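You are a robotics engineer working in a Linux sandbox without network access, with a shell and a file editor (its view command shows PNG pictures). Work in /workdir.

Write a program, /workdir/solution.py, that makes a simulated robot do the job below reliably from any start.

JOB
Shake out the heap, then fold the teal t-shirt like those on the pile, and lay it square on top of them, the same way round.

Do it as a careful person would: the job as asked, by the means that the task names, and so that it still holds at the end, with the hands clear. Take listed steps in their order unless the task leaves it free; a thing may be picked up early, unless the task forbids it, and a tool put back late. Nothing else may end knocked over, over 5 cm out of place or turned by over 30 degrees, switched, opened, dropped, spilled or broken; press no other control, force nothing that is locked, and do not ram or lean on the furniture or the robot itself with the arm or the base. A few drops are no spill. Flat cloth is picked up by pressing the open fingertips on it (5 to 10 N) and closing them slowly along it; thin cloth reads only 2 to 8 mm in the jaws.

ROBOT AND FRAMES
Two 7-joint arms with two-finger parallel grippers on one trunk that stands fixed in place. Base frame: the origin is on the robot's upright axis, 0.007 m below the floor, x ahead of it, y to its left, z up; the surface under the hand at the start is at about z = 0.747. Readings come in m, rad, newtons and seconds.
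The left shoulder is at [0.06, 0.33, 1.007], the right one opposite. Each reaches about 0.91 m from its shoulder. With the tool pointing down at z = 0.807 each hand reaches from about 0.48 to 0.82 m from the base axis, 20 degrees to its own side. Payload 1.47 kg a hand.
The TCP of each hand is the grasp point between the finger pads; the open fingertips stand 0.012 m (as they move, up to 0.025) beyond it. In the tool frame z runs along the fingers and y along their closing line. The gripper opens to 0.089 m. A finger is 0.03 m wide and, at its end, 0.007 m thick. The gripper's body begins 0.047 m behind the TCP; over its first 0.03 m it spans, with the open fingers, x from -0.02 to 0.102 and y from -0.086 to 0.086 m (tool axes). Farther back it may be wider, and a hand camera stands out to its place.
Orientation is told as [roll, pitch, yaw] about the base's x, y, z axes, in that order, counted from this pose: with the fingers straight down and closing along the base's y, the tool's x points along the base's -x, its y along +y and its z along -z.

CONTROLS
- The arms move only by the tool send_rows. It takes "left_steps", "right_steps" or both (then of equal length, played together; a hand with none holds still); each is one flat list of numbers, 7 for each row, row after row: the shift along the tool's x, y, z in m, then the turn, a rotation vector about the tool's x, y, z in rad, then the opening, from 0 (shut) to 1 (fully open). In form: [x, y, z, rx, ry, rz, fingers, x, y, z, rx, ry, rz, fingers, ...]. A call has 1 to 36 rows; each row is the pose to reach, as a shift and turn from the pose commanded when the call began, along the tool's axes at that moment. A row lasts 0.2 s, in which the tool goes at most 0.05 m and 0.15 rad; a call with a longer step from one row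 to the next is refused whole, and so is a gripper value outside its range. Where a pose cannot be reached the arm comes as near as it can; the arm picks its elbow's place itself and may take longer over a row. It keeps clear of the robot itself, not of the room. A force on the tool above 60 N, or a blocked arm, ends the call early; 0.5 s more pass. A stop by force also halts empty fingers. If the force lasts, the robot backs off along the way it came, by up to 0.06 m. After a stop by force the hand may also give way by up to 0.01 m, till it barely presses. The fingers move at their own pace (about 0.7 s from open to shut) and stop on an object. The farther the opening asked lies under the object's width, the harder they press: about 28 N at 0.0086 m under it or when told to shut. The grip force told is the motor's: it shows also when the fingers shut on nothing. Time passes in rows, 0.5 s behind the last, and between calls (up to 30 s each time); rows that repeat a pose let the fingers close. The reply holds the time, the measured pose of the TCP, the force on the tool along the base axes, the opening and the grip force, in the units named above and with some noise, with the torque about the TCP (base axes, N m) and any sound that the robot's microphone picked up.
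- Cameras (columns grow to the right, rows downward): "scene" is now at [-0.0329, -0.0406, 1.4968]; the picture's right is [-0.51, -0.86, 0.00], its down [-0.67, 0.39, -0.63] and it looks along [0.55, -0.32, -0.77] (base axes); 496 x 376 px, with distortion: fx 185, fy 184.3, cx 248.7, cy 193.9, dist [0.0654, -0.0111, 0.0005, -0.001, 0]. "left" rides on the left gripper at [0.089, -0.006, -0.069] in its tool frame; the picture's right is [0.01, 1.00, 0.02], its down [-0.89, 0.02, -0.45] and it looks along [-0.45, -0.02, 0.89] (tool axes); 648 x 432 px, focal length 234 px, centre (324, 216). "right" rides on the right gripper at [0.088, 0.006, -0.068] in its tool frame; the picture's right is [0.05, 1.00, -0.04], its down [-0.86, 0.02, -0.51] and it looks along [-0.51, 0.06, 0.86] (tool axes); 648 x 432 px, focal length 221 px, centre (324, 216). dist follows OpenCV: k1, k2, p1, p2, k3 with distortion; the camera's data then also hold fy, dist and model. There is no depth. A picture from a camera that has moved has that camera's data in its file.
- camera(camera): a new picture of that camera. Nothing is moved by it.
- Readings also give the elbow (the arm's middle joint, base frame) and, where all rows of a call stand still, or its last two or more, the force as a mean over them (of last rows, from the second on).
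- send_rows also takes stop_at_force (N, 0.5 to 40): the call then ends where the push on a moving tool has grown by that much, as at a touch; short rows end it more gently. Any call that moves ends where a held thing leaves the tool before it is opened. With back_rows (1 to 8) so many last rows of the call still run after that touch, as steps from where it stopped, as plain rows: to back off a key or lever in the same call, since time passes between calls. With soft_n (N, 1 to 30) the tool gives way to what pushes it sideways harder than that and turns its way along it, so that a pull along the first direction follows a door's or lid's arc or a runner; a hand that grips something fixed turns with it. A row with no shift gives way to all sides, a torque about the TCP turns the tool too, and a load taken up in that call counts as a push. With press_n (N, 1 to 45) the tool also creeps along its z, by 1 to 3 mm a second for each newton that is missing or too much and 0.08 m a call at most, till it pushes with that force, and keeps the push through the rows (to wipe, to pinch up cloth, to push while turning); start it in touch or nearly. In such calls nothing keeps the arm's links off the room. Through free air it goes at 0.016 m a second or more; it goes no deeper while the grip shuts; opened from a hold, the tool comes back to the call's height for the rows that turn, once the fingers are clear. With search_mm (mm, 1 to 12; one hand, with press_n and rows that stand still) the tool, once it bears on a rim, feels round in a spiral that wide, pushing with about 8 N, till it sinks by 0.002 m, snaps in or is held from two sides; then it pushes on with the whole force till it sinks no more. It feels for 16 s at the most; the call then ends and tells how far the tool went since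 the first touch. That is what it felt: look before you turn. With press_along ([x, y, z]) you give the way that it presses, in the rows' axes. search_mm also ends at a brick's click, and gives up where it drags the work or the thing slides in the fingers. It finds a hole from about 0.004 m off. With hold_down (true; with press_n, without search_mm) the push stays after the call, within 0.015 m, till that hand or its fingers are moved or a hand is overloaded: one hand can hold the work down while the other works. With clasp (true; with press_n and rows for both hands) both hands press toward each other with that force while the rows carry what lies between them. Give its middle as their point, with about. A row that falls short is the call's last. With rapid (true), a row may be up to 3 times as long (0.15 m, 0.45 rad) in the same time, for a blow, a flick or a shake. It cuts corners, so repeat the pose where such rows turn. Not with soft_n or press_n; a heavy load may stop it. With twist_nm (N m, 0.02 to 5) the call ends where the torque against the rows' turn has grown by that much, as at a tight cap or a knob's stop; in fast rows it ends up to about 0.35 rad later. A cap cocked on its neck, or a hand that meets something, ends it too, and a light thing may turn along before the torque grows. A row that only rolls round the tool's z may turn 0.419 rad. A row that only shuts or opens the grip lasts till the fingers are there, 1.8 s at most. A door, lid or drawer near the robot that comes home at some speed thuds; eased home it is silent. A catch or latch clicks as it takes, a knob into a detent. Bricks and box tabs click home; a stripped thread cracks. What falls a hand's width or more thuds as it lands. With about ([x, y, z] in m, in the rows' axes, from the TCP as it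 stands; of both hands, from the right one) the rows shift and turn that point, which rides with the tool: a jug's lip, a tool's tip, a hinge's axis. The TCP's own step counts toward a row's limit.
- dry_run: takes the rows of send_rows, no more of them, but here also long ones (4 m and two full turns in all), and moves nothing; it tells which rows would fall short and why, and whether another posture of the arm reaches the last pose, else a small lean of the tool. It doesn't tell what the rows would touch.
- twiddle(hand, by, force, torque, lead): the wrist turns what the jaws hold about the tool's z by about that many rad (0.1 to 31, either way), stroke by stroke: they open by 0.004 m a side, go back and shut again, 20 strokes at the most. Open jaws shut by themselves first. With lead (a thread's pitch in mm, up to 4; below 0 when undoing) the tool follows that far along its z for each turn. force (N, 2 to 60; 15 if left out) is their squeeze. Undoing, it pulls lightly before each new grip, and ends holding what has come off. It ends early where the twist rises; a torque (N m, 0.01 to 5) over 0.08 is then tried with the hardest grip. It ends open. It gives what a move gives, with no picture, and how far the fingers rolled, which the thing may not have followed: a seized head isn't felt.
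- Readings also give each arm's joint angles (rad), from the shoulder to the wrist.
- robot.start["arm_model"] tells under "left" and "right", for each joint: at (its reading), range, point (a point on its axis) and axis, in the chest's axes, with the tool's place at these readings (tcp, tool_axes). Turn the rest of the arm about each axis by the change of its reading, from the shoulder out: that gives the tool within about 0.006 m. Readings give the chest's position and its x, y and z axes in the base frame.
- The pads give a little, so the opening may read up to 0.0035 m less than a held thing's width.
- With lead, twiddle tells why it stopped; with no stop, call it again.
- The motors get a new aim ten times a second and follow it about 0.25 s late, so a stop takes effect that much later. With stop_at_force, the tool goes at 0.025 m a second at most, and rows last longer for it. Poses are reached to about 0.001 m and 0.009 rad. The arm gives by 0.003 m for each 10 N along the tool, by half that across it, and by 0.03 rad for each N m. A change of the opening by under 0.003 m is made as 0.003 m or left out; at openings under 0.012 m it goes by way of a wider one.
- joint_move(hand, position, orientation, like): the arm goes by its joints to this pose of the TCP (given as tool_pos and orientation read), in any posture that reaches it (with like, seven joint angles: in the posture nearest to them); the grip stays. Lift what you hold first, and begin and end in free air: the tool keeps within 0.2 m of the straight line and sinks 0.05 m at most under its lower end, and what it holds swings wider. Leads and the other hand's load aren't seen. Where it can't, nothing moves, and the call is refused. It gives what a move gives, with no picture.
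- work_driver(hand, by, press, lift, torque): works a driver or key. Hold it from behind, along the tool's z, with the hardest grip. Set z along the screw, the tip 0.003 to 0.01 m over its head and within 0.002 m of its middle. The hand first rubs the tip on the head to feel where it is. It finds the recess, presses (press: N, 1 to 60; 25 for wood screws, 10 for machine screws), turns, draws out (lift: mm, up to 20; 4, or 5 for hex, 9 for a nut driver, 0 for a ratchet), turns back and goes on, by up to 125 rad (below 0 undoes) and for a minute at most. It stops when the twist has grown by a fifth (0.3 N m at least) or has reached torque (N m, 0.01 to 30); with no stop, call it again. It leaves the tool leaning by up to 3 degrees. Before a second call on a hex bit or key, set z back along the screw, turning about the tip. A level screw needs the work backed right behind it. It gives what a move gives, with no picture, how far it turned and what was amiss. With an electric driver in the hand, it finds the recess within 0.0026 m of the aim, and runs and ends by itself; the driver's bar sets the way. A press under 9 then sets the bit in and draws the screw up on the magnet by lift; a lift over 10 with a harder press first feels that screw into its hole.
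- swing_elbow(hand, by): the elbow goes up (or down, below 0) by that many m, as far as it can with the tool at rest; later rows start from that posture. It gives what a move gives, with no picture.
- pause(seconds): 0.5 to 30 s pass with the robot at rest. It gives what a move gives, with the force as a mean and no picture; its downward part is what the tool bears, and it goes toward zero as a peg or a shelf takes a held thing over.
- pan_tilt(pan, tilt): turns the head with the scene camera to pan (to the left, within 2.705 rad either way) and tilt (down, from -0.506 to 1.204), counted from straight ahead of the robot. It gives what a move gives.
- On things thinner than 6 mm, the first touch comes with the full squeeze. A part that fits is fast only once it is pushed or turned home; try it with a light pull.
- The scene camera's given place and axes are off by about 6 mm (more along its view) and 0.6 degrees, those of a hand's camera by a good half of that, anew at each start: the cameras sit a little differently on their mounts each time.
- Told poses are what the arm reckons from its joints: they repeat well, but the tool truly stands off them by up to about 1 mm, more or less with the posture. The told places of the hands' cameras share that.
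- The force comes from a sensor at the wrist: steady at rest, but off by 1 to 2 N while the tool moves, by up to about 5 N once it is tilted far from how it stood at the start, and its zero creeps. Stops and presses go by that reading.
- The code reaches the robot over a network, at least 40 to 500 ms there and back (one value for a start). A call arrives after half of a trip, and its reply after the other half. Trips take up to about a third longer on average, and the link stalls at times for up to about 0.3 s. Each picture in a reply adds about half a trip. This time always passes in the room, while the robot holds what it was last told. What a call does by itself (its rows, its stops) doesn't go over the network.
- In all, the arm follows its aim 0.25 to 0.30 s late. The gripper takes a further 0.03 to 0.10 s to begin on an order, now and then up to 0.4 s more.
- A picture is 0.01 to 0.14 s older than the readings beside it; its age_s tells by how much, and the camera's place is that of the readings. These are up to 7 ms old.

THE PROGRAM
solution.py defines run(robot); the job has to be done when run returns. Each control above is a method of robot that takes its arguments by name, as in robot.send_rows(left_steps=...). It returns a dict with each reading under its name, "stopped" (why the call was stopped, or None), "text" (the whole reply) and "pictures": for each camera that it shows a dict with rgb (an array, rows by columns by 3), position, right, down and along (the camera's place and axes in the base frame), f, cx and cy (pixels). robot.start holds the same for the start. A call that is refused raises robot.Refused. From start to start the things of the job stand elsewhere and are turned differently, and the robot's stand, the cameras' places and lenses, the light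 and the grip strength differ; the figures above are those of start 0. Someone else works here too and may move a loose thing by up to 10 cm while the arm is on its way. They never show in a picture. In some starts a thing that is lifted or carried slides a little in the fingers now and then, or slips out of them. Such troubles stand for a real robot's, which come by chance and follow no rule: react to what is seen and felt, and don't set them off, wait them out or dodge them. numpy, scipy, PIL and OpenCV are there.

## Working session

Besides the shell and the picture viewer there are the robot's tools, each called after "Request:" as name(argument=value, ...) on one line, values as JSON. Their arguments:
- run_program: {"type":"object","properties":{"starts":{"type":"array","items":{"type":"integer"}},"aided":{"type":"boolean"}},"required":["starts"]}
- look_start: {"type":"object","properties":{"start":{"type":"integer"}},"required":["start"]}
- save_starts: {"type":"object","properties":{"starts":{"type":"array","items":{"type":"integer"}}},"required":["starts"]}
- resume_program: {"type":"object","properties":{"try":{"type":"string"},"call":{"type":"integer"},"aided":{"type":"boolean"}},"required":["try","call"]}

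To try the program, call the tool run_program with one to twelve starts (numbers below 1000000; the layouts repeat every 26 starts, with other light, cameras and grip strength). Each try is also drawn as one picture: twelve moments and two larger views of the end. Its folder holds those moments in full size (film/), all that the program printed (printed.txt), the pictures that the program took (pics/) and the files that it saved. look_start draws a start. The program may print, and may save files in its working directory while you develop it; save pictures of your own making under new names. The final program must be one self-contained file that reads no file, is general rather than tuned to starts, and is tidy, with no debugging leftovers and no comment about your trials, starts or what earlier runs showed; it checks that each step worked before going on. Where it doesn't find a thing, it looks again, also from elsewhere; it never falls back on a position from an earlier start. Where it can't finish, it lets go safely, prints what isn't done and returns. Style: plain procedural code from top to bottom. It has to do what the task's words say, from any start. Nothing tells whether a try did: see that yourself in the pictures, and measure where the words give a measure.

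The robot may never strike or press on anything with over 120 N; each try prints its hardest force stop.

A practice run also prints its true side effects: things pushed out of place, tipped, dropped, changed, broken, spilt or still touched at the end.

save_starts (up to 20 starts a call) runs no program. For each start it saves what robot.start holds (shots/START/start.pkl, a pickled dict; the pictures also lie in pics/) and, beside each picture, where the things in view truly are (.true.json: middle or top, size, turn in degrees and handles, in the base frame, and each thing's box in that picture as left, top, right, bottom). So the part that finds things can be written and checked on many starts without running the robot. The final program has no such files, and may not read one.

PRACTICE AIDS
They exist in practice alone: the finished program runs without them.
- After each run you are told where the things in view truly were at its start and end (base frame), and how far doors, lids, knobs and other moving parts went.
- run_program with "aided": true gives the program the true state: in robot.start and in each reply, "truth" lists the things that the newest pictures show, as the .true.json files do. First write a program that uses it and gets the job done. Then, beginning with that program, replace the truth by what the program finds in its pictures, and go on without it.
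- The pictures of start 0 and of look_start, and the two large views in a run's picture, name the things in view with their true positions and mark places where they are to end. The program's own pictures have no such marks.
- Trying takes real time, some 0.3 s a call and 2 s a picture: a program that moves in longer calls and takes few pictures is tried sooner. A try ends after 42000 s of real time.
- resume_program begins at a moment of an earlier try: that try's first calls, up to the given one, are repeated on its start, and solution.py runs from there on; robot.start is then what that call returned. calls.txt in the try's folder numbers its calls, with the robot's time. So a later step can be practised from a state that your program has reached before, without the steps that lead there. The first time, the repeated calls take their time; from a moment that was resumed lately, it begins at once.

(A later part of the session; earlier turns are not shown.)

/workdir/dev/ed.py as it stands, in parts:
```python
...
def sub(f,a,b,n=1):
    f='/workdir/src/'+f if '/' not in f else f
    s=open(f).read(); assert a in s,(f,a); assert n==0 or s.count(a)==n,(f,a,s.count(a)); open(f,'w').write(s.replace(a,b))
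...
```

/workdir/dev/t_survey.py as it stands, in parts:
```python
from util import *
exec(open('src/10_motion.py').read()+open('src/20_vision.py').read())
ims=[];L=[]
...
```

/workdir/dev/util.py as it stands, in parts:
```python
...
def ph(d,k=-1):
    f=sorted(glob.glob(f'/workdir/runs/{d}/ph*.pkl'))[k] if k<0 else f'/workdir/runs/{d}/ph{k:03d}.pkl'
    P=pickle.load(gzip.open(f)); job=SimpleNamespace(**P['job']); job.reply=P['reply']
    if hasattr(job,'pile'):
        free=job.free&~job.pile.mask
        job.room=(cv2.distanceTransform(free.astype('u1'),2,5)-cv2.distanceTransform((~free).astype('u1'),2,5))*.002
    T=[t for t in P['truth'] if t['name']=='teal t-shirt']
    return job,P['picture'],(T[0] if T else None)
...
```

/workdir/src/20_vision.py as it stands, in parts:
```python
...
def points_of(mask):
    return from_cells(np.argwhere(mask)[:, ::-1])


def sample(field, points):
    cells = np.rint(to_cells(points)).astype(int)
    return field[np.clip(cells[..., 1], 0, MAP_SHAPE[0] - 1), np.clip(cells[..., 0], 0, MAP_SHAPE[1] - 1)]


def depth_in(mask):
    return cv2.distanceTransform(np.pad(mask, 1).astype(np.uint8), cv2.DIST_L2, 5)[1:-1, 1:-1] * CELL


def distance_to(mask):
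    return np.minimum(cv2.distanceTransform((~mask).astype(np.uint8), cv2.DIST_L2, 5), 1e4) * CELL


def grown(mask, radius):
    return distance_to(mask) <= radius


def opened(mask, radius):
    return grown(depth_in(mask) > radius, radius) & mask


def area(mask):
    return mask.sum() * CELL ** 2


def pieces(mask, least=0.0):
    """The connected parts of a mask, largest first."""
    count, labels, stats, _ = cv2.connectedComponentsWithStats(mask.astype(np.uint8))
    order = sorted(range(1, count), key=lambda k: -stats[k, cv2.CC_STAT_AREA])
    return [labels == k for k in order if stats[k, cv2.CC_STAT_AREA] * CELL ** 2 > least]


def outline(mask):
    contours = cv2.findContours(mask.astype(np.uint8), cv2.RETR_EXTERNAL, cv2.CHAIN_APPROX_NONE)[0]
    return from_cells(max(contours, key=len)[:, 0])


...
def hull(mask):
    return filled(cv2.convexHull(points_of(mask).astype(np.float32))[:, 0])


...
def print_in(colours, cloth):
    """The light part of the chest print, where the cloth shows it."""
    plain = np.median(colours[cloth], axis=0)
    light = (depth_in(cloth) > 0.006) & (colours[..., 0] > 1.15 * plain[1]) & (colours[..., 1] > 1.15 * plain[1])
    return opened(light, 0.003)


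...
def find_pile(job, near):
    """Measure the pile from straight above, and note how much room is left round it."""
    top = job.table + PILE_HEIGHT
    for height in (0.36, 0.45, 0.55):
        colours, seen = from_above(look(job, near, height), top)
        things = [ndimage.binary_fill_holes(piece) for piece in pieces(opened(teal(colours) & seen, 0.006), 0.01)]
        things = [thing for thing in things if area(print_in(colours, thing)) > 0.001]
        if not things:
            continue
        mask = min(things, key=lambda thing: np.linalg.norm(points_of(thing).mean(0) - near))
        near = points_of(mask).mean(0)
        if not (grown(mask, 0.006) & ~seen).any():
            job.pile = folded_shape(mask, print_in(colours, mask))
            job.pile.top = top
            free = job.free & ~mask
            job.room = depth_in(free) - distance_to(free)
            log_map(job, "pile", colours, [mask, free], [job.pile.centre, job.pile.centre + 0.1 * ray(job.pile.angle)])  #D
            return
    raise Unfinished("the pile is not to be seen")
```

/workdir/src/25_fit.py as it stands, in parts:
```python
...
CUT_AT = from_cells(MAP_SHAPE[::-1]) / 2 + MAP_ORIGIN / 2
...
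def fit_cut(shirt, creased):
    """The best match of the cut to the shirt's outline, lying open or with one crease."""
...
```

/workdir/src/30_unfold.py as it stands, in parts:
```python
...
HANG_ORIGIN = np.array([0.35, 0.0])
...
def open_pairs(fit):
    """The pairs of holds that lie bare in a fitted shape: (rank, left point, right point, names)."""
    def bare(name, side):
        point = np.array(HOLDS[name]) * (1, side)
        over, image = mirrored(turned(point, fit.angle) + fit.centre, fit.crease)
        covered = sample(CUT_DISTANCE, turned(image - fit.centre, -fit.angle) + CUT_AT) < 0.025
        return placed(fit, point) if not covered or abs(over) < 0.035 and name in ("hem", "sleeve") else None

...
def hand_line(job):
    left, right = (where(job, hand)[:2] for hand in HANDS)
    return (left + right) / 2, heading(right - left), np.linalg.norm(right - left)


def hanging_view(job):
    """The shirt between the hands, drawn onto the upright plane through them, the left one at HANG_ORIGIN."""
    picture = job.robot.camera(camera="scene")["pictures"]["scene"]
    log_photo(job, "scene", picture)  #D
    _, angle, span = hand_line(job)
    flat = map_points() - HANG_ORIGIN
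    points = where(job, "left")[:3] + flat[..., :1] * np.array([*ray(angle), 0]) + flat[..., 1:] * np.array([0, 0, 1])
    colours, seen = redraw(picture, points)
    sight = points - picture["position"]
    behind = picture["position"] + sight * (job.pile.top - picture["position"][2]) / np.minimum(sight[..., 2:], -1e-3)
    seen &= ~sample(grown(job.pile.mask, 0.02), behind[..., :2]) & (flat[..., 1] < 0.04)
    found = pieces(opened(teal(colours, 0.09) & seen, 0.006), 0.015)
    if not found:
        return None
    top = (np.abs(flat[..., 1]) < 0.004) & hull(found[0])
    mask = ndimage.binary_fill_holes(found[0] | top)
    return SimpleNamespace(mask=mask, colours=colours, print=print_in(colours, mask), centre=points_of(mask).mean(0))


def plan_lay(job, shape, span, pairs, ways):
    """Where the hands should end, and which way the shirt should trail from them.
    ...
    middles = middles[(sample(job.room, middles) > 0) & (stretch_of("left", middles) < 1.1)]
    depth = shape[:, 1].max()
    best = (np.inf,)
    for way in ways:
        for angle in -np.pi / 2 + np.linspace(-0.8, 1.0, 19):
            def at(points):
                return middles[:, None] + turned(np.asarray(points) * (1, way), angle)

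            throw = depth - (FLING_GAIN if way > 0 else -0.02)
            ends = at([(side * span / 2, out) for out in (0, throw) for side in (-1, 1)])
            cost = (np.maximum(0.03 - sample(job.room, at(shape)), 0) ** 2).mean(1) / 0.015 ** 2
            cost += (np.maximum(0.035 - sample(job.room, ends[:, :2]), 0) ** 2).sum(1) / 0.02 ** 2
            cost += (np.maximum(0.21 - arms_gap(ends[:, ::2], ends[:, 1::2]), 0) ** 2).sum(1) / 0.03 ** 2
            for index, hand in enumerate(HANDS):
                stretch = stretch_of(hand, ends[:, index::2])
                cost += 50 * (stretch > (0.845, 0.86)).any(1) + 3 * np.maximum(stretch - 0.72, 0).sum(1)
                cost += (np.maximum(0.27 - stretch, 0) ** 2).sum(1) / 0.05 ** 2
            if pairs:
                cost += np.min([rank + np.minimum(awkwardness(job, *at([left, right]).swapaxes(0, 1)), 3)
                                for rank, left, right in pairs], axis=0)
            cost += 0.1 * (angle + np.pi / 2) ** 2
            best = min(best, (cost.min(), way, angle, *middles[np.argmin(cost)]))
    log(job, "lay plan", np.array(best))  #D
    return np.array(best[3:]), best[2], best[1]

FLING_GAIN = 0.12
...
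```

```bash
cd /workdir && cat src/40_fold.py src/90_run.py dev/variant.py dev/debug.py dev/util.py dev/ed.py dev/show.py
```

```text
# ---------------------------------------------------------------- folding

def take_edge(job, tip, out, bite, yaw=None, gap=0.045, thick=0.012):
    """Pinch an edge: one finger stays `bite` inside it, and the other sweeps the edge up against that one."""
    point = tip + (gap / 2 - bite) * out
    yaw = easy_yaw("right", point, heading(left_of(out))) if yaw is None else yaw
    return pinch(job, {"right": (point, pinch_yaw(job, "right", point, yaw), -out * gap * VARIANT["shift"])}, gap, thick)


def turn_over(job, tip, out, crease, bite=0.035, land=0.012):
    """Take the edge at `tip` and carry it over a crease to its mirror image."""
    held = tip - bite * out
    beyond, target = mirrored(held, crease)
    turn = 2 * wrap(crease[0] - heading(out))
    yaw = easy_yaw("right", held, heading(left_of(out)) + turn / 2) - turn / 2
    done = take_edge(job, tip, out, bite, yaw)
    if done:
        start = where(job, "right")
        route = []
        for phase in np.linspace(0, np.pi, 9)[1:]:
            part = (1 - np.cos(phase)) / 2
            height = job.table + land * part + 0.004 + beyond * (0.4 * np.sin(phase) + 0.9 * min(part, 1 - part))
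            point = start[:2] + part * (target - start[:2])
            route.append(tips_at(pose_at("right", [*point, height], start[3] + part * (yaw + turn - start[3]), 0), height))
        done = glide(job, {"right": route}) and holds(job, "right")
    let_go(job, {"right": -0.04 * ray(crease[0]) * done})
    return done


def fold(job, shirt):
    fit = fit_cut(shirt, False)
    along = ray(fit.angle)
    for side in (1, -1):
        across = side * left_of(along)
        top, bottom = fit.centre + 0.2 * along + 0.088 * across, fit.centre - 0.215 * along + 0.074 * across
        normal = unit(left_of(top - bottom)) * side
        crease = (heading(normal), top @ normal)
        for station in (0.075, -0.19)[::VARIANT["order"]]:
            tip, out = tip_of(shirt, lambda edge: edge @ across - np.abs((edge - fit.centre) @ along - station))
            out = normal if station < 0 else ray(crease[0] + np.clip(wrap(heading(out) - crease[0]), -0.45, 0.45))
            log_map(job, "fold", shirt.colours, [shirt.mask], [tip, tip - 0.035 * out], [placed(fit, CUT_EDGE), np.array([top, bottom])])  #D
            turn_over(job, tip, out, crease)
            shirt = find_shirt(job, 0.45)
    edge = outline(shirt.mask)
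    low, high = np.percentile(edge @ along, [3, 99])
    middle = np.mean(np.percentile(edge[edge @ along < low + 0.06] @ left_of(along), [3, 97]))
    tip = tip_of(shirt, lambda edge: -edge @ along - 3 * np.abs(edge @ left_of(along) - middle))[0]
    log_map(job, "fold", shirt.colours, [shirt.mask], [tip])  #D
    turn_over(job, tip, -along, (fit.angle + np.pi, -(tip @ along + high - 0.015) / 2), 0.04, 0.02)
    shirt = find_shirt(job, 0.35)
    edge = outline(shirt.mask)
    low, high = np.percentile(edge @ along, [2, 98])
    middle = np.mean(np.percentile(edge[edge @ along > high - 0.08] @ left_of(along), [3, 97]))
    tip = high * along + middle * left_of(along)
    log_map(job, "fold", shirt.colours, [shirt.mask], [tip])  #D
    bite = 0.06
    turn = wrap(job.pile.angle + np.pi - fit.angle)
    outward = heading(tip - SHOULDER["right"][:2]), heading(job.pile.centre - SHOULDER["right"][:2])
    yaw, turn = min(((fit.angle + np.pi * (k + 0.5), turn + 2 * np.pi * j) for k in range(-3, 3) for j in (-1, 0, 1)),
                    key=lambda option: max(abs(option[0] - outward[0]), abs(sum(option) - outward[1])))
    if take_edge(job, tip, along, bite, yaw, 0.07, 0.025):
        hang = high - low - bite
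        toward = ray(job.pile.angle)
        end = job.pile.centre + ((high - low) / 2 - bite) * toward
        here = where(job, "right")
        route = [(here[:2] - 0.4 * hang * along, job.table + 0.6 * hang, here[3]), (here[:2] - 0.8 * hang * along, job.pile.top + hang + 0.05, here[3])]
        route += [(end - back * toward, job.pile.top + rise, here[3] + turn) for back, rise in ((hang + 0.02, hang + 0.05),)]
        glide(job, {"right": [tips_at(pose_at("right", [*point, z], yaw, 0), z) for point, z, yaw in route]})
        log_photo(job, "scene", job.robot.camera(camera="scene")["pictures"]["scene"])  #D
        route = [(end - back * toward, job.pile.top + rise, here[3] + turn) for back, rise in ((hang, hang), (0.6 * hang, 0.72 * hang), (0.2 * hang, 0.35 * hang), (0, 0.015))]
        glide(job, {"right": [tips_at(pose_at("right", [*point, z], yaw, 0), z) for point, z, yaw in route]}, 0.03)
        log_photo(job, "scene", job.robot.camera(camera="scene")["pictures"]["scene"])  #D
        let_go(job, {"right": 0.06 * toward}, 0.05)
    picture = look(job, job.pile.centre, 0.36)
    log_map(job, "fold_end", from_above(picture, job.pile.top + 0.02)[0], [job.pile.mask])  #D


def run(robot):
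    job = SimpleNamespace(robot=robot, reply=robot.start, table=NOMINAL_TABLE, rope=None,
                          yaw=dict.fromkeys(HANDS, 0.0), gap=dict.fromkeys(HANDS, FULL_GAP))
    job.mount = camera_mount(job, "right")
    try:
        for hand in HANDS:
            unwind(job, hand)
        job.reply = robot.pan_tilt(pan=heading(SHOW_AT), tilt=0.65)
        survey(job)
        fold(job, shake_out(job))
    except Unfinished as trouble:
        print("Not done:", trouble)

import os as _os, re as _re
_START = int((_re.findall(r'start(\d+)', _os.getcwd()) or [0])[0])
VARIANT = dict(order=1 if _START % 2 else -1, shift=0.45 if _START % 4 < 2 else 0.2)
PAIRS[1 + (_START % 3 == 0)] = PAIRS[1 + (_START % 3 == 0)][:3] + (0.8,)

import time as _time, pickle as _pickle, traceback as _tb
_T0 = _time.time()
_N = [0]
np.set_printoptions(precision=3, suppress=True, linewidth=200)
def log(job, *a):
    with open('log.txt', 'a') as f:
        print('[%d %.0f/%.0f]' % (getattr(job.robot, 'n', 0), job.reply.get('t', 0), _time.time() - _T0), *a, file=f)
def log_move(job, paths, options):
    r = job.reply
    s = ' '.join('%s %s F%s g%.1f' % (h[0], where(job, h)[:6], r[h + '_ft_force'], 1000 * r[h + '_finger_gap']) for h in paths)
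    extra = [l for l in r['text'].split('\n') if not l.startswith(('t:', 'left_', 'right_', 'chest', 'head', 'left joints', 'right joints'))]
    log(job, ' mv', s, options or '', ('!! %s %s' % (r['stopped'], extra)) if r['stopped'] or extra else '')
def log_photo(job, hand, picture):
    _N[0] += 1
    T = [t for t in getattr(job.robot, 'truth', None) or [] if 't-shirt' in t['name']]
    st = {k: v for k, v in vars(job).items() if k not in ('robot', 'reply', 'room')}
    import gzip
    _pickle.dump(dict(hand=hand, picture=picture, truth=T, job=st, call=job.robot.n, reply={k: v for k, v in job.reply.items() if k != 'pictures'}), gzip.open('ph%03d.pkl' % _N[0], 'wb', 1))
    t = [t for t in T if t['name'] == 'teal t-shirt']
    log(job, 'photo', _N[0], hand, {k: t[0].get(k) for k in ('own_corners', 'neck', 'lies_open', 'top_z')} if t else '')
def log_map(job, name, colours, masks=(), points=(), lines=()):
    im = colours.clip(0, 255).astype('u1').copy()
    cols = [(255, 255, 0), (255, 0, 255), (0, 255, 0), (255, 128, 0), (255, 255, 255)]
    for m, c in zip(masks, cols):
        cv2.drawContours(im, cv2.findContours(m.astype('u1'), cv2.RETR_LIST, cv2.CHAIN_APPROX_NONE)[0], -1, c, 1)
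    for l in lines:
        cv2.polylines(im, [np.rint(to_cells(l)).astype('i4')], False, (255, 255, 255), 1)
    for k, p in enumerate(points):
        cv2.circle(im, tuple(int(v) for v in np.rint(to_cells(p[:2]))), 3, [(255, 0, 0), (0, 0, 255), (0, 255, 0), (255, 0, 255)][k % 4], -1)
    im = im.transpose(1, 0, 2)[::-1, ::-1, ::-1]
    _N.append(0)
    cv2.imwrite('m%03d_%02d_%s.jpg' % (_N[0], len(_N), name), im, [cv2.IMWRITE_JPEG_QUALITY, 92])
class _Wrap:
    def __init__(s, r, n=0):
        s.r = r; s.n = n; s.start = r.start; s.Refused = r.Refused; s.truth = r.start.get('truth')
    def __getattr__(s, k):
        def f(**kw):
            out = getattr(s.r, k)(**kw)
            s.n += 1
            if k == 'camera': s.truth = out.get('truth')
            return out
        return f
_run = run
def run(robot):
    try:
        _run(_Wrap(robot))
    except Exception:
        open('log.txt', 'a').write(_tb.format_exc())
        print(_tb.format_exc()[-400:])
import numpy as np, cv2, pickle, json, glob
def proj(p,P):
    d=np.asarray(P,float)-p['position']
    z=d@p['along']; x=d@p['right']/z; y=d@p['down']/z
    if 'dist' in p:
        k1,k2,p1,p2,k3=p['dist'][:5]; r2=x*x+y*y; g=1+k1*r2+k2*r2*r2+k3*r2**3
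        x,y=x*g+2*p1*x*y+p2*(r2+2*x*x), y*g+p1*(r2+2*y*y)+2*p2*x*y
    return np.stack([p['cx']+p['f']*x,p['cy']+p.get('fy',p['f'])*y],-1),z
def ortho(p,z,x0=0.15,x1=0.95,y0=-0.9,y1=0.4,res=0.002):
    X,Y=np.meshgrid(np.arange(x1,x0,-res),np.arange(y1,y0,-res),indexing='ij')
    uv,d=proj(p,np.stack([X,Y,X*0+z],-1)); uv[d<0]=-1
    return cv2.remap(p['rgb'],uv[...,0].astype('f4'),uv[...,1].astype('f4'),cv2.INTER_LINEAR)
def loadpic(f):
    p=json.load(open(f.replace('.png','.json')))
    p={k:(np.array(v) if isinstance(v,list) else v) for k,v in p.items()}
    p['rgb']=cv2.imread(f)[...,::-1].copy(); return p
def montage(ims,n,f=None,labels=None):
    h=max(i.shape[0] for i in ims); w=max(i.shape[1] for i in ims)
    m=np.zeros((h*((len(ims)+n-1)//n),w*n,3),'u1')
    for k,i in enumerate(ims):
        if i.ndim==2: i=np.dstack([i]*3)
        m[k//n*h:k//n*h+i.shape[0],k%n*w:k%n*w+i.shape[1]]=i
        if labels: cv2.putText(m,str(labels[k]),(k%n*w+4,k//n*h+16),0,0.5,(255,255,0),1)
    if f: cv2.imwrite(f,m[...,::-1])
    return m
import gzip,re,os,sys,time
from types import SimpleNamespace
def src():
    return ''.join(l for f in sorted(glob.glob('/workdir/src/*.py')) for l in open(f) if not l.rstrip().endswith('#D'))
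def ph(d,k=-1):
    f=sorted(glob.glob(f'/workdir/runs/{d}/ph*.pkl'))[k] if k<0 else f'/workdir/runs/{d}/ph{k:03d}.pkl'
    P=pickle.load(gzip.open(f)); job=SimpleNamespace(**P['job']); job.reply=P['reply']
    if hasattr(job,'pile'):
        free=job.free&~job.pile.mask
        job.room=(cv2.distanceTransform(free.astype('u1'),2,5)-cv2.distanceTransform((~free).astype('u1'),2,5))*.002
    T=[t for t in P['truth'] if t['name']=='teal t-shirt']
    return job,P['picture'],(T[0] if T else None)
np.set_printoptions(precision=3,suppress=True,linewidth=200)
import re
def sub(f,a,b,n=1):
    f='/workdir/src/'+f if '/' not in f else f
    s=open(f).read(); assert a in s,(f,a); assert n==0 or s.count(a)==n,(f,a,s.count(a)); open(f,'w').write(s.replace(a,b))
def fn(name,new):
    """replace the top-level function `name` wherever it is in src/"""
    import glob
    for f in sorted(glob.glob('/workdir/src/*.py')):
        s=open(f).read()
        m=re.search(r'^def %s\(.*?(?=^\S|\Z)'%name,s+'',re.S|re.M)
        if m:
            old=m.group(0); tail=old[len(old.rstrip('\n')):]
            open(f,'w').write(s.replace(old,new.strip('\n')+tail if new.strip() else '')); return
    raise KeyError(name)
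import sys,re
from util import *
# show.py runprefix pattern [scale] [ncol] [which]
run,pat=sys.argv[1:3]; sc=float(sys.argv[3]) if len(sys.argv)>3 else 1; n=int(sys.argv[4]) if len(sys.argv)>4 else 4
which=eval('np.s_[%s]'%sys.argv[5]) if len(sys.argv)>5 else slice(None)
half=int(sys.argv[6]) if len(sys.argv)>6 else 160
ims=[];L=[]
for d in sorted(sum([glob.glob(f'runs/{r}' if 'start' in r else f'runs/{r}_*') for r in run.split(',')],[]),key=lambda d:int(re.search(r'start(\d+)',d)[1])):
    for f in [f for f in sorted(glob.glob(d+'/m*.jpg'),key=lambda f:int(f.split('/')[-1].split('_')[1])) if re.search(pat,f.split('/')[-1])][which]:
        im=cv2.imread(f)[...,::-1]
        y=np.argwhere((im[...,0]>170)&(im[...,1]>190)&(im[...,1].astype(int)-im[...,2]>50)&(im[...,0].astype(int)-im[...,1]<25))
        c=((np.percentile(y,3,axis=0)+np.percentile(y,97,axis=0))/2).astype(int) if len(y) else (300,420)
        if 'hang' in f: im=np.rot90(im,-1)[200:520,80:420]
        else:
            im=np.pad(im,((half,half),(half,half),(0,0)))[c[0]:c[0]+2*half,c[1]:c[1]+2*half]
        ims.append(cv2.resize(np.ascontiguousarray(im),None,fx=sc,fy=sc,interpolation=cv2.INTER_AREA if sc<1 else cv2.INTER_CUBIC));L.append(d.split('start')[1]+' '+f.split('/')[-1][1:-4])
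montage(ims,n,'view/a.png',L)
```

```bash
cd /workdir && cat > dev/a.py <<'EOF'
from ed import *
sub('30_unfold.py','''    top = (np.abs(flat[..., 1]) < 0.004) & hull(found[0])
    mask = ndimage.binary_fill_holes(found[0] | top)
    return SimpleNamespace(mask=mask, colours=colours, print=print_in(colours, mask), centre=points_of(mask).mean(0))
''','''    printed = print_in(colours, ndimage.binary_fill_holes(~opened(~found[0], 0.04)))
    printed &= np.any([grown(piece, 0.002) for piece in [found[0], *pieces(printed)]
                       if (grown(piece, 0.01) & ~piece & found[0]).sum() > 0.5 * (grown(piece, 0.01) & ~piece).sum()], axis=0)
    mask = ndimage.binary_fill_holes(found[0] | grown(printed, 0.004))
    return SimpleNamespace(mask=mask, colours=colours, print=print_in(colours, mask), centre=points_of(mask).mean(0))
''')
sub('30_unfold.py','+ CUT_AT) < 0.025','+ CUT_AT) < 0.015')
sub('30_unfold.py','''            cost = (np.maximum(0.03 - sample(job.room, at(shape)), 0) ** 2).mean(1) / 0.015 ** 2
''','''            cost = (np.maximum(0.03 - sample(job.room, at(shape)), 0) ** 2).mean(1) / 0.015 ** 2
            cost += (np.maximum(0.025 - sample(job.gangway, at(shape)), 0) ** 2).mean(1) / 0.004 ** 2
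''')
sub('30_unfold.py','''            throw = depth - (FLING_GAIN if way > 0 else -0.02)
            ends = at([(side * span / 2, out) for out in (0, throw) for side in (-1, 1)])''','''            throw = depth - (FLING_GAIN if way > 0 else -0.02)
            ends = at([(side * span / 2, out) for out in (0, throw) for side in (-1, 1)])''')
sub('30_unfold.py','''                cost += 50 * (stretch > (0.845, 0.86)).any(1) + 3 * np.maximum(stretch - 0.72, 0).sum(1)
''','''                cost += (500 * np.maximum(stretch - (0.84, 0.855), 0) + 3 * np.maximum(stretch - 0.72, 0)).sum(1)
''')
sub('20_vision.py','''            job.room = depth_in(free) - distance_to(free)
''','''            job.room = depth_in(free) - distance_to(free)
            job.gangway = distance_to(job.top & ~free) - depth_in(job.top & ~free)
''')
sub('/workdir/dev/debug.py',"'room')","'room', 'gangway')")
sub('/workdir/dev/util.py',"    T=[t for t in P['truth']","        ob=job.top&~free; job.gangway=(cv2.distanceTransform((~ob).astype('u1'),2,5)-cv2.distanceTransform(ob.astype('u1'),2,5))*.002\n    T=[t for t in P['truth']")
EOF
python3 dev/a.py && ./build.sh dev/variant.py && cat dev/t_fit.py dev/e4.py | head -90; ls runs | tail -14
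```

```text
999 solution.py
from util import *
exec(src())
def draw(shirt,lines=(),pts=(),half=160,sc=1):
    im=cv2.resize(shirt.colours.clip(0,255).astype('u1'),None,fx=sc,fy=sc,interpolation=cv2.INTER_CUBIC)
    for l,c in zip(lines,[(255,255,0),(255,0,255),(255,255,255)]): cv2.polylines(im,[np.rint((to_cells(l)+.5)*sc-.5).astype('i4')],True,c,1)
    for p in pts: cv2.circle(im,tuple(int(v) for v in (to_cells(p)+.5)*sc),3,(255,0,0),-1)
    c=(to_cells(shirt.centre)*sc).astype(int); h=int(half*sc)
    return np.ascontiguousarray(np.pad(im,((h,h),(h,h),(0,0)))[c[1]:c[1]+2*h,c[0]:c[0]+2*h].transpose(1,0,2)[::-1,::-1])
if __name__=='__main__':
    ims=[];L=[]
    for s in (0,1,2,3,5,8,9,10,12):
        job,p,T=ph(f'006_start{s}')
        sh=shirt_in(job,p); t=time.time()
        a=fit_cut(sh,True); b=fit_cut(sh,False)
        print(s,a.error,b.error,time.time()-t,area(sh.mask)/area(CUT_MASK),T['lies_open'],sh.whole)
        ims.append(draw(sh,[placed(a,CUT_EDGE)],[q[:2] for q in T['own_corners']]));L.append(s)
    job,p,T=ph('006_start6'); ims.append(cv2.resize(p['rgb'],(320,213)));L.append(6)
    job,p,T=ph('006_start9'); ims.append(cv2.resize(p['rgb'],(320,213)));L.append(9)
    montage(ims,4,'view/a.png',L)

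def new_job(robot):
    return SimpleNamespace(robot=robot, reply=robot.start, yaw=dict.fromkeys(HANDS, 0.0), gap=dict.fromkeys(HANDS, FULL_GAP), table=NOMINAL_TABLE, outward={}, twist={})

def run(robot):
    job = new_job(robot)
    unwind(job, 'left'); unwind(job, 'right')
    job.reply = robot.pan_tilt(pan=-0.3, tilt=0.65)
    survey(job)
    log(job, 'table', job.table, 'pile', job.pile.centre, job.pile.angle, job.pile.length, job.pile.width)
    shirt = find_shirt(job, 0.4)
    core = distance_to(opened(shirt.mask, 0.04))
    tip, out = tip_of(shirt, lambda e: sample(core, e) - 2 * np.maximum(0.05 - sample(job.room, e), 0))
    for k in range(3):
        log_map(job, 'tip', shirt.colours, [shirt.mask], [tip, tip - 0.018 * out])
        job.outward['right'] = out
        if not pinch(job, 'right', tip - 0.018 * out, easy_yaw('right', tip, heading(out))):
            print('miss'); return
        rope = lay_rope(job)
        if not rope:
            print('lost'); return
        if rope.length > 0.485 or k == 2:
            break
        let_go(job, 'right')
        shirt = find_shirt(job, 0.45)
        tip, out = tip_of(shirt, lambda e: -e @ ray(rope.angle))
    yaw = rope.angle
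    glide(job, {'left': [pose_at('left', [*(rope.start - 0.06 * ray(yaw)), job.table + 0.2], yaw, FULL_GAP, tilt=0.35)]})
    shirt = shirt_in(job, photo(job, 'left'))
    tip, out = tip_of(shirt, lambda e: -e @ ray(rope.angle))
    log_map(job, 'ltip', shirt.colours, [shirt.mask], [tip, tip - 0.018 * out])
    yaw += np.clip(wrap(heading(-out) - yaw), -0.3, 0.8)
    if not pinch(job, 'left', tip - 0.018 * out, yaw):
        print('left miss'); return
    job.twist = {'left': 0, 'right': job.yaw['right'] - rope.angle}
    mid, ang = np.array([0.52, -0.18]), -np.pi / 2
    glide_pair(job, [(rope.start + 0.2 * ray(rope.angle), rope.angle, 0.34, 0.25), (rope.start + 0.12 * ray(rope.angle), rope.angle, 0.34, 0.48), (mid, ang, 0.38, 0.55)])
    hanging_view(job, where(job, 'left')[:3], ang)
    glide_pair(job, [(mid, ang, 0.56, 0.55)], stop_at_force=3)
    span = hand_span(job)
    log(job, 'span', span)
    hanging_view(job, where(job, 'left')[:3], ang)
    span -= 0.02
    glide_pair(job, [(mid, ang, span, 0.55)])
    shake(job, *HANDS)
    h = hanging_view(job, where(job, 'left')[:3], ang)
    H = -h.edge[:, 1].min()
    ang = rope.angle
    n = left_of(ray(ang))
    end = rope.start + (span / 2 - 0.03) * ray(ang) - 0.12 * n
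    glide_pair(job, [(end + 0.30 * n - 0.03 * ray(ang), ang, span, H + 0.06), (end + 0.25 * n, ang, span, H - 0.03), (end + 0.10 * n, ang, span, H - 0.19), (end, ang, span, 0.04)])
    let_go(job, *HANDS)
    park(job, 'left')
    job.shirt_at = end + 0.15 * n
    shirt = find_shirt(job)
    log_map(job, 'laid', shirt.colours, [shirt.mask])
005_start6
005_start7
006_start0
006_start1
006_start10
006_start12
006_start2
006_start3
006_start4
006_start5
006_start6
006_start7
006_start8
006_start9
```

```bash
cd /workdir && cat > dev/t_hang.py <<'EOF'
from t_fit import *
import t_fit
ims=[];L=[]
for d in sorted(glob.glob('runs/%s_*'%sys.argv[1])):
    for f in sorted(glob.glob(d+'/ph*.pkl'))[::-1]:
        P=pickle.load(gzip.open(f))
        if P['hand']!='scene': continue
        job,p,T=ph(d[5:],int(f[-7:-4]))
        job.robot=SimpleNamespace(camera=lambda camera:dict(pictures=dict(scene=p)))
        h=hanging_view(job)
        if not h: print(d,'none');break
        span=hand_line(job)[2]-.015
        fl=lambda q:(q-HANG_ORIGIN-(span/2,0))*(1,-1)
        fit=fit_cut(h,True)
        pairs=[(r,fl(a),fl(b)) for r,a,b,_ in open_pairs(fit)]
        t=time.time();pl=plan_lay(job,fl(outline(h.mask)[::12]),span,pairs,[1,-1])
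        print(d,round(fit.error,4),area(h.print),[n for *_,n in open_pairs(fit)],pl,round(time.time()-t,1))
        break
EOF
python3 dev/t_hang.py 006
```

```text
runs/006_start0 0.007 0.0 [('hem', 'hem'), ('hem', 'hem'), ('hem', 'cuff'), ('cuff', 'hem'), ('sleeve', 'sleeve'), ('sleeve', 'sleeve'), ('hem', 'sleeve'), ('sleeve', 'hem'), ('hem', 'sleeve'), ('sleeve', 'hem')] (array([ 0.66, -0.33]), np.float64(-1.3707963267948966), -1) 0.4
runs/006_start1 0.0114 0.0009599999999999999 [('hem', 'cuff'), ('cuff', 'hem'), ('sleeve', 'sleeve'), ('sleeve', 'sleeve'), ('hem', 'sleeve'), ('sleeve', 'hem')] (array([ 0.54, -0.37]), np.float64(-1.5707963267948966), -1) 0.3
runs/006_start10 0.0034 0.002872 [('shoulder', 'shoulder'), ('shoulder', 'shoulder'), ('hem', 'cuff'), ('cuff', 'hem'), ('sleeve', 'sleeve'), ('sleeve', 'sleeve'), ('hem', 'sleeve'), ('sleeve', 'hem')] (array([ 0.6 , -0.39]), np.float64(-1.4707963267948965), -1) 0.3
runs/006_start12 0.019 0.0 [] (array([ 0.58, -0.37]), np.float64(-1.5707963267948966), -1) 0.1
runs/006_start2 0.0076 0.0 [('hem', 'hem'), ('hem', 'hem'), ('hem', 'sleeve'), ('sleeve', 'hem')] (array([ 0.62, -0.33]), np.float64(-1.5707963267948966), -1) 0.2
runs/006_start3 0.0049 0.0 [('shoulder', 'shoulder'), ('shoulder', 'shoulder'), ('hem', 'cuff'), ('cuff', 'hem'), ('sleeve', 'sleeve'), ('sleeve', 'sleeve'), ('hem', 'sleeve'), ('sleeve', 'hem')] (array([ 0.56, -0.41]), np.float64(-0.8707963267948966), 1) 0.3
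runs/006_start4 0.0181 0.0 [] (array([ 0.62, -0.01]), np.float64(-0.8707963267948966), -1) 0.1
runs/006_start5 0.0062 0.0029 [('shoulder', 'shoulder'), ('shoulder', 'shoulder'), ('hem', 'cuff'), ('cuff', 'hem'), ('sleeve', 'sleeve'), ('sleeve', 'sleeve'), ('hem', 'sleeve'), ('sleeve', 'hem')] (array([ 0.66, -0.33]), np.float64(-1.3707963267948966), -1) 0.2
runs/006_start6 0.0427 0.0 [] (array([ 0.5 , -0.45]), np.float64(-1.5707963267948966), -1) 0.1
runs/006_start7 0.0194 0.0 [] (array([ 0.3 , -0.33]), np.float64(-1.4707963267948965), 1) 0.1
runs/006_start8 0.0044 0.0 [('hem', 'hem'), ('hem', 'hem'), ('sleeve', 'sleeve'), ('sleeve', 'sleeve'), ('hem', 'sleeve'), ('sleeve', 'hem'), ('hem', 'sleeve'), ('sleeve', 'hem')] (array([ 0.38, -0.39]), np.float64(-1.1707963267948964), 1) 0.3
runs/006_start9 0.0025 0.0 [('hem', 'hem'), ('hem', 'hem'), ('hem', 'cuff'), ('cuff', 'hem'), ('sleeve', 'sleeve'), ('sleeve', 'sleeve'), ('hem', 'sleeve'), ('sleeve', 'hem'), ('hem', 'sleeve'), ('sleeve', 'hem')] (array([ 0.6 , -0.35]), np.float64(-1.5707963267948966), -1) 0.3
```

Request:
run_program(starts=[0,1,2,3,4,5,6,7,8,9,10,12], aided=true)

```text
start 0: the program ran to its end; ended at 275 s after 80 calls; force stops 0; side effects: none; picture: runs/007_start0/film.png
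truly, at the start (base frame, m): teal t-shirt middle [0.484, -0.367, 0.778], its own corners (two of the hem, then the upper outer ends) [[0.507, -0.301, 0.759], [0.437, -0.35, 0.761], [0.484, -0.356, 0.748], [0.517, -0.287, 0.748]], the middle of its top edge [0.487, -0.34, 0.758], 18% lying open; folded teal t-shirt middle [0.411, 0.052, 0.777]; folded teal t-shirt middle [0.418, 0.058, 0.757]
truly, at the end (base frame, m): teal t-shirt middle [0.473, -0.406, 0.761], its own corners (two of the hem, then the upper outer ends) [[0.301, -0.406, 0.749], [0.507, -0.241, 0.753], [0.521, -0.213, 0.754], [0.526, -0.678, 0.753]], the middle of its top edge [0.463, -0.434, 0.749], 46% lying open; yellow towel middle [0.772, -0.725, 0.773], its own corners [[0.714, -0.617, 0.785], [0.74, -0.679, 0.753], [0.73, -0.807, 0.775], [0.88, -0.694, 0.785]], 22% lying open; blue enamel dish middle [0.772, -0.744, 0.765], turned -87.0 degrees; folded teal t-shirt middle [0.411, 0.052, 0.777]; folded teal t-shirt middle [0.418, 0.058, 0.757]
Not done: the t-shirt would not come to lie open

start 1: the program ran to its end; ended at 327 s after 108 calls; force stops 0; side effects: none; picture: runs/007_start1/film.png
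truly, at the start (base frame, m): teal t-shirt middle [0.458, -0.329, 0.783], its own corners (two of the hem, then the upper outer ends) [[0.451, -0.254, 0.749], [0.445, -0.296, 0.749], [0.455, -0.374, 0.749], [0.514, -0.23, 0.749]], the middle of its top edge [0.512, -0.347, 0.749], 20% lying open; folded teal t-shirt middle [0.511, 0.082, 0.778]; folded teal t-shirt middle [0.509, 0.09, 0.758]
truly, at the end (base frame, m): teal t-shirt middle [0.444, -0.014, 0.781], its own corners (two of the hem, then the upper outer ends) [[0.458, -0.097, 0.784], [0.446, -0.071, 0.771], [0.356, -0.158, 0.75], [0.563, 0.121, 0.792]], the middle of its top edge [0.508, 0.02, 0.805], 34% lying open; folded teal t-shirt middle [0.511, 0.082, 0.777]; folded teal t-shirt middle [0.509, 0.09, 0.758]; white basket middle [0.793, 0.06, 0.778], turned -106.0 degrees

start 2: the program ran to its end; ended at 330 s after 113 calls; force stops 0; side effects: none; picture: runs/007_start2/film.png
truly, at the start (base frame, m): teal t-shirt middle [0.56, -0.277, 0.763], its own corners (two of the hem, then the upper outer ends) [[0.611, -0.294, 0.736], [0.56, -0.287, 0.775], [0.63, -0.228, 0.736], [0.541, -0.358, 0.736]], the middle of its top edge [0.541, -0.251, 0.737], 19% lying open; folded teal t-shirt middle [0.492, 0.071, 0.765]; folded teal t-shirt middle [0.498, 0.077, 0.745]; white basket middle [0.776, 0.144, 0.765], turned -80.0 degrees
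truly, at the end (base frame, m): teal t-shirt middle [0.454, -0.039, 0.769], its own corners (two of the hem, then the upper outer ends) [[0.534, 0.101, 0.778], [0.423, -0.005, 0.76], [0.5, -0.054, 0.767], [0.353, -0.062, 0.736]], the middle of its top edge [0.556, -0.171, 0.737], 30% lying open; folded teal t-shirt middle [0.49, 0.073, 0.764]; folded teal t-shirt middle [0.498, 0.077, 0.745]; white basket middle [0.776, 0.144, 0.765], turned -80.0 degrees

start 3: the program ran to its end; ended at 275 s after 85 calls; force stops 0; side effects: none; picture: runs/007_start3/film.png
truly, at the start (base frame, m): teal t-shirt middle [0.587, -0.277, 0.763], its own corners (two of the hem, then the upper outer ends) [[0.635, -0.3, 0.734], [0.605, -0.3, 0.744], [0.662, -0.2, 0.734], [0.564, -0.356, 0.734]], the middle of its top edge [0.558, -0.182, 0.742], 19% lying open; folded teal t-shirt middle [0.562, -0.043, 0.763]; folded teal t-shirt middle [0.564, -0.035, 0.743]
truly, at the end (base frame, m): teal t-shirt middle [0.447, -0.278, 0.76], its own corners (two of the hem, then the upper outer ends) [[0.416, -0.293, 0.735], [0.482, -0.279, 0.738], [0.499, -0.232, 0.754], [0.437, -0.23, 0.734]], the middle of its top edge [0.46, -0.206, 0.756], 21% lying open
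Not done: the t-shirt would not come to lie open

start 4: the program ran to its end; ended at 290 s after 68 calls; force stops 0; side effects: none; picture: runs/007_start4/film.png
truly, at the start (base frame, m): teal t-shirt middle [0.652, -0.338, 0.765], its own corners (two of the hem, then the upper outer ends) [[0.636, -0.271, 0.735], [0.642, -0.326, 0.734], [0.562, -0.396, 0.734], [0.714, -0.272, 0.734]], the middle of its top edge [0.655, -0.433, 0.735], 20% lying open; folded teal t-shirt middle [0.506, -0.102, 0.763]; folded teal t-shirt middle [0.514, -0.102, 0.743]
truly, at the end (base frame, m): teal t-shirt middle [0.556, -0.518, 0.75], its own corners (two of the hem, then the upper outer ends) [[0.598, -0.655, 0.735], [0.655, -0.693, 0.735], [0.586, -0.354, 0.75], [0.616, -0.356, 0.737]], the middle of its top edge [0.437, -0.434, 0.735], 37% lying open; yellow towel middle [0.945, -0.685, 0.759], its own corners [[0.874, -0.585, 0.771], [0.907, -0.643, 0.738], [0.913, -0.771, 0.761], [1.048, -0.64, 0.771]], 22% lying open; blue enamel dish middle [0.947, -0.703, 0.751], turned -80.0 degrees
Not done: the t-shirt would not come to lie open

start 5: the program ran to its end; ended at 233 s after 79 calls; force stops 0; side effects: none; picture: runs/007_start5/film.png
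truly, at the start (base frame, m): teal t-shirt middle [0.57, -0.367, 0.771], its own corners (two of the hem, then the upper outer ends) [[0.598, -0.459, 0.746], [0.633, -0.392, 0.746], [0.67, -0.307, 0.746], [0.526, -0.439, 0.746]], the middle of its top edge [0.581, -0.284, 0.747], 20% lying open; folded teal t-shirt middle [0.432, 0.012, 0.775]; folded teal t-shirt middle [0.436, 0.02, 0.755]; white basket middle [0.788, 0.002, 0.775], turned -98.0 degrees
truly, at the end (base frame, m): teal t-shirt middle [0.556, -0.306, 0.754], its own corners (two of the hem, then the upper outer ends) [[0.364, -0.344, 0.757], [0.338, -0.272, 0.752], [0.59, -0.269, 0.775], [0.633, -0.302, 0.77]], the middle of its top edge [0.749, -0.29, 0.748], 50% lying open; folded teal t-shirt middle [0.432, 0.012, 0.775]; folded teal t-shirt middle [0.436, 0.02, 0.755]

start 6: the program ran to its end; ended at 286 s after 82 calls; force stops 0; side effects: none; picture: runs/007_start6/film.png
truly, at the start (base frame, m): teal t-shirt middle [0.467, -0.402, 0.775], its own corners (two of the hem, then the upper outer ends) [[0.447, -0.47, 0.748], [0.498, -0.446, 0.749], [0.586, -0.387, 0.749], [0.399, -0.471, 0.748]], the middle of its top edge [0.494, -0.358, 0.748], 22% lying open; folded teal t-shirt middle [0.496, -0.008, 0.777]; folded teal t-shirt middle [0.501, -0.001, 0.757]; white basket middle [0.83, -0.104, 0.777], turned -80.0 degrees
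truly, at the end (base frame, m): teal t-shirt middle [0.437, -0.475, 0.758], its own corners (two of the hem, then the upper outer ends) [[0.501, -0.217, 0.749], [0.308, -0.408, 0.76], [0.489, -0.701, 0.761], [0.545, -0.496, 0.756]], the middle of its top edge [0.32, -0.609, 0.753], 46% lying open; yellow towel middle [0.682, -0.851, 0.773], its own corners [[0.648, -0.734, 0.785], [0.659, -0.8, 0.753], [0.623, -0.923, 0.775], [0.794, -0.843, 0.785]], 22% lying open; blue enamel dish middle [0.677, -0.869, 0.765], turned -99.0 degrees; folded teal t-shirt middle [0.496, -0.008, 0.777]
Not done: the t-shirt would not come to lie open

start 7: the program ran to its end; ended at 278 s after 74 calls; force stops 0; side effects: none; picture: runs/007_start7/film.png
truly, at the start (base frame, m): teal t-shirt middle [0.478, -0.383, 0.782], its own corners (two of the hem, then the upper outer ends) [[0.477, -0.428, 0.75], [0.487, -0.395, 0.75], [0.573, -0.35, 0.749], [0.435, -0.462, 0.749]], the middle of its top edge [0.482, -0.342, 0.75], 18% lying open; folded teal t-shirt middle [0.432, -0.035, 0.778]; folded teal t-shirt middle [0.44, -0.033, 0.758]
truly, at the end (base frame, m): teal t-shirt middle [0.491, -0.435, 0.76], its own corners (two of the hem, then the upper outer ends) [[0.499, -0.21, 0.75], [0.597, -0.22, 0.758], [0.466, -0.514, 0.749], [0.319, -0.476, 0.761]], the middle of its top edge [0.509, -0.631, 0.755], 52% lying open; yellow towel middle [0.747, -0.813, 0.774], its own corners [[0.693, -0.703, 0.786], [0.716, -0.767, 0.754], [0.702, -0.894, 0.776], [0.856, -0.786, 0.786]], 22% lying open; blue enamel dish middle [0.746, -0.832, 0.766], turned -89.0 degrees; folded teal t-shirt middle [0.432, -0.035, 0.778]
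Not done: the t-shirt would not come to lie open

start 8: the program ran to its end; ended at 306 s after 82 calls; force stops 0; side effects: none; picture: runs/007_start8/film.png
truly, at the start (base frame, m): teal t-shirt middle [0.513, -0.286, 0.763], its own corners (two of the hem, then the upper outer ends) [[0.467, -0.309, 0.733], [0.514, -0.278, 0.746], [0.437, -0.356, 0.732], [0.595, -0.217, 0.732]], the middle of its top edge [0.531, -0.381, 0.733], 21% lying open; folded teal t-shirt middle [0.449, -0.048, 0.761]; folded teal t-shirt middle [0.454, -0.041, 0.741]; white basket middle [0.731, 0.144, 0.761], turned -81.0 degrees
truly, at the end (base frame, m): teal t-shirt middle [0.461, -0.493, 0.743], its own corners (two of the hem, then the upper outer ends) [[0.347, -0.505, 0.733], [0.476, -0.349, 0.733], [0.337, -0.32, 0.742], [0.533, -0.651, 0.732]], the middle of its top edge [0.425, -0.478, 0.763], 38% lying open; yellow towel middle [0.794, -0.634, 0.757], its own corners [[0.731, -0.529, 0.769], [0.759, -0.59, 0.737], [0.756, -0.718, 0.759], [0.9, -0.597, 0.769]], 22% lying open; blue enamel dish middle [0.794, -0.653, 0.749], turned -84.0 degrees
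Not done: the t-shirt would not come to lie open

start 9: the program ran to its end; ended at 247 s after 68 calls; force stops 0; side effects: none; picture: runs/007_start9/film.png
truly, at the start (base frame, m): teal t-shirt middle [0.408, -0.383, 0.769], its own corners (two of the hem, then the upper outer ends) [[0.447, -0.421, 0.738], [0.404, -0.385, 0.756], [0.506, -0.34, 0.738], [0.359, -0.435, 0.738]], the middle of its top edge [0.425, -0.281, 0.739], 19% lying open; folded teal t-shirt middle [0.426, -0.05, 0.767]; folded teal t-shirt middle [0.426, -0.042, 0.747]; white basket middle [0.774, 0.001, 0.767], turned -78.0 degrees
truly, at the end (base frame, m): teal t-shirt middle [0.368, -0.511, 0.752], its own corners (two of the hem, then the upper outer ends) [[0.397, -0.714, 0.745], [0.389, -0.742, 0.758], [0.377, -0.468, 0.742], [0.331, -0.47, 0.738]], the middle of its top edge [0.38, -0.313, 0.749], 34% lying open; yellow towel middle [0.632, -0.81, 0.763], its own corners [[0.594, -0.693, 0.775], [0.608, -0.759, 0.742], [0.576, -0.883, 0.765], [0.744, -0.798, 0.775]], 22% lying open; blue enamel dish middle [0.628, -0.828, 0.754], turned -97.0 degrees
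Not done: the t-shirt would not come to lie open

start 10: the program ran to its end; ended at 302 s after 88 calls; force stops 0; side effects: none; picture: runs/007_start10/film.png
truly, at the start (base frame, m): teal t-shirt middle [0.506, -0.367, 0.777], its own corners (two of the hem, then the upper outer ends) [[0.508, -0.317, 0.746], [0.503, -0.36, 0.759], [0.414, -0.419, 0.746], [0.603, -0.326, 0.746]], the middle of its top edge [0.497, -0.477, 0.751], 22% lying open; folded teal t-shirt middle [0.424, 0.019, 0.774]; folded teal t-shirt middle [0.427, 0.027, 0.754]
truly, at the end (base frame, m): teal t-shirt middle [0.487, -0.448, 0.758], its own corners (two of the hem, then the upper outer ends) [[0.524, -0.178, 0.747], [0.325, -0.374, 0.755], [0.495, -0.642, 0.762], [0.463, -0.314, 0.759]], the middle of its top edge [0.46, -0.57, 0.756], 39% lying open; yellow towel middle [0.793, -0.755, 0.77], its own corners [[0.732, -0.649, 0.782], [0.759, -0.71, 0.75], [0.753, -0.838, 0.772], [0.9, -0.72, 0.783]], 22% lying open; blue enamel dish middle [0.793, -0.774, 0.762], turned -85.0 degrees; folded teal t-shirt middle [0.424, 0.019, 0.774]; folded teal t-shirt middle [0.427, 0.027, 0.754]
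Not done: the t-shirt would not come to lie open

start 12: the program ran to its end; ended at 298 s after 76 calls; force stops 0; side effects: none; picture: runs/007_start12/film.png
truly, at the start (base frame, m): teal t-shirt middle [0.556, -0.262, 0.769], its own corners (two of the hem, then the upper outer ends) [[0.583, -0.281, 0.735], [0.569, -0.252, 0.735], [0.491, -0.194, 0.734], [0.523, -0.358, 0.734]], the middle of its top edge [0.474, -0.268, 0.735], 20% lying open; folded teal t-shirt middle [0.478, 0.154, 0.763]; folded teal t-shirt middle [0.47, 0.158, 0.743]
truly, at the end (base frame, m): teal t-shirt middle [0.593, -0.263, 0.752], its own corners (two of the hem, then the upper outer ends) [[0.61, -0.287, 0.746], [0.594, -0.521, 0.746], [0.634, -0.203, 0.755], [0.575, -0.038, 0.734]], the middle of its top edge [0.566, -0.223, 0.738], 36% lying open; yellow towel middle [0.894, -0.596, 0.759], its own corners [[0.827, -0.494, 0.771], [0.857, -0.554, 0.739], [0.858, -0.681, 0.761], [0.998, -0.556, 0.771]], 22% lying open; blue enamel dish middle [0.895, -0.615, 0.751], turned -82.0 degrees; folded teal t-shirt middle [0.478, 0.154, 0.763]; folded teal t-shirt middle [0.47, 0.158, 0.743]
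Not done: the t-shirt would not come to lie open
```

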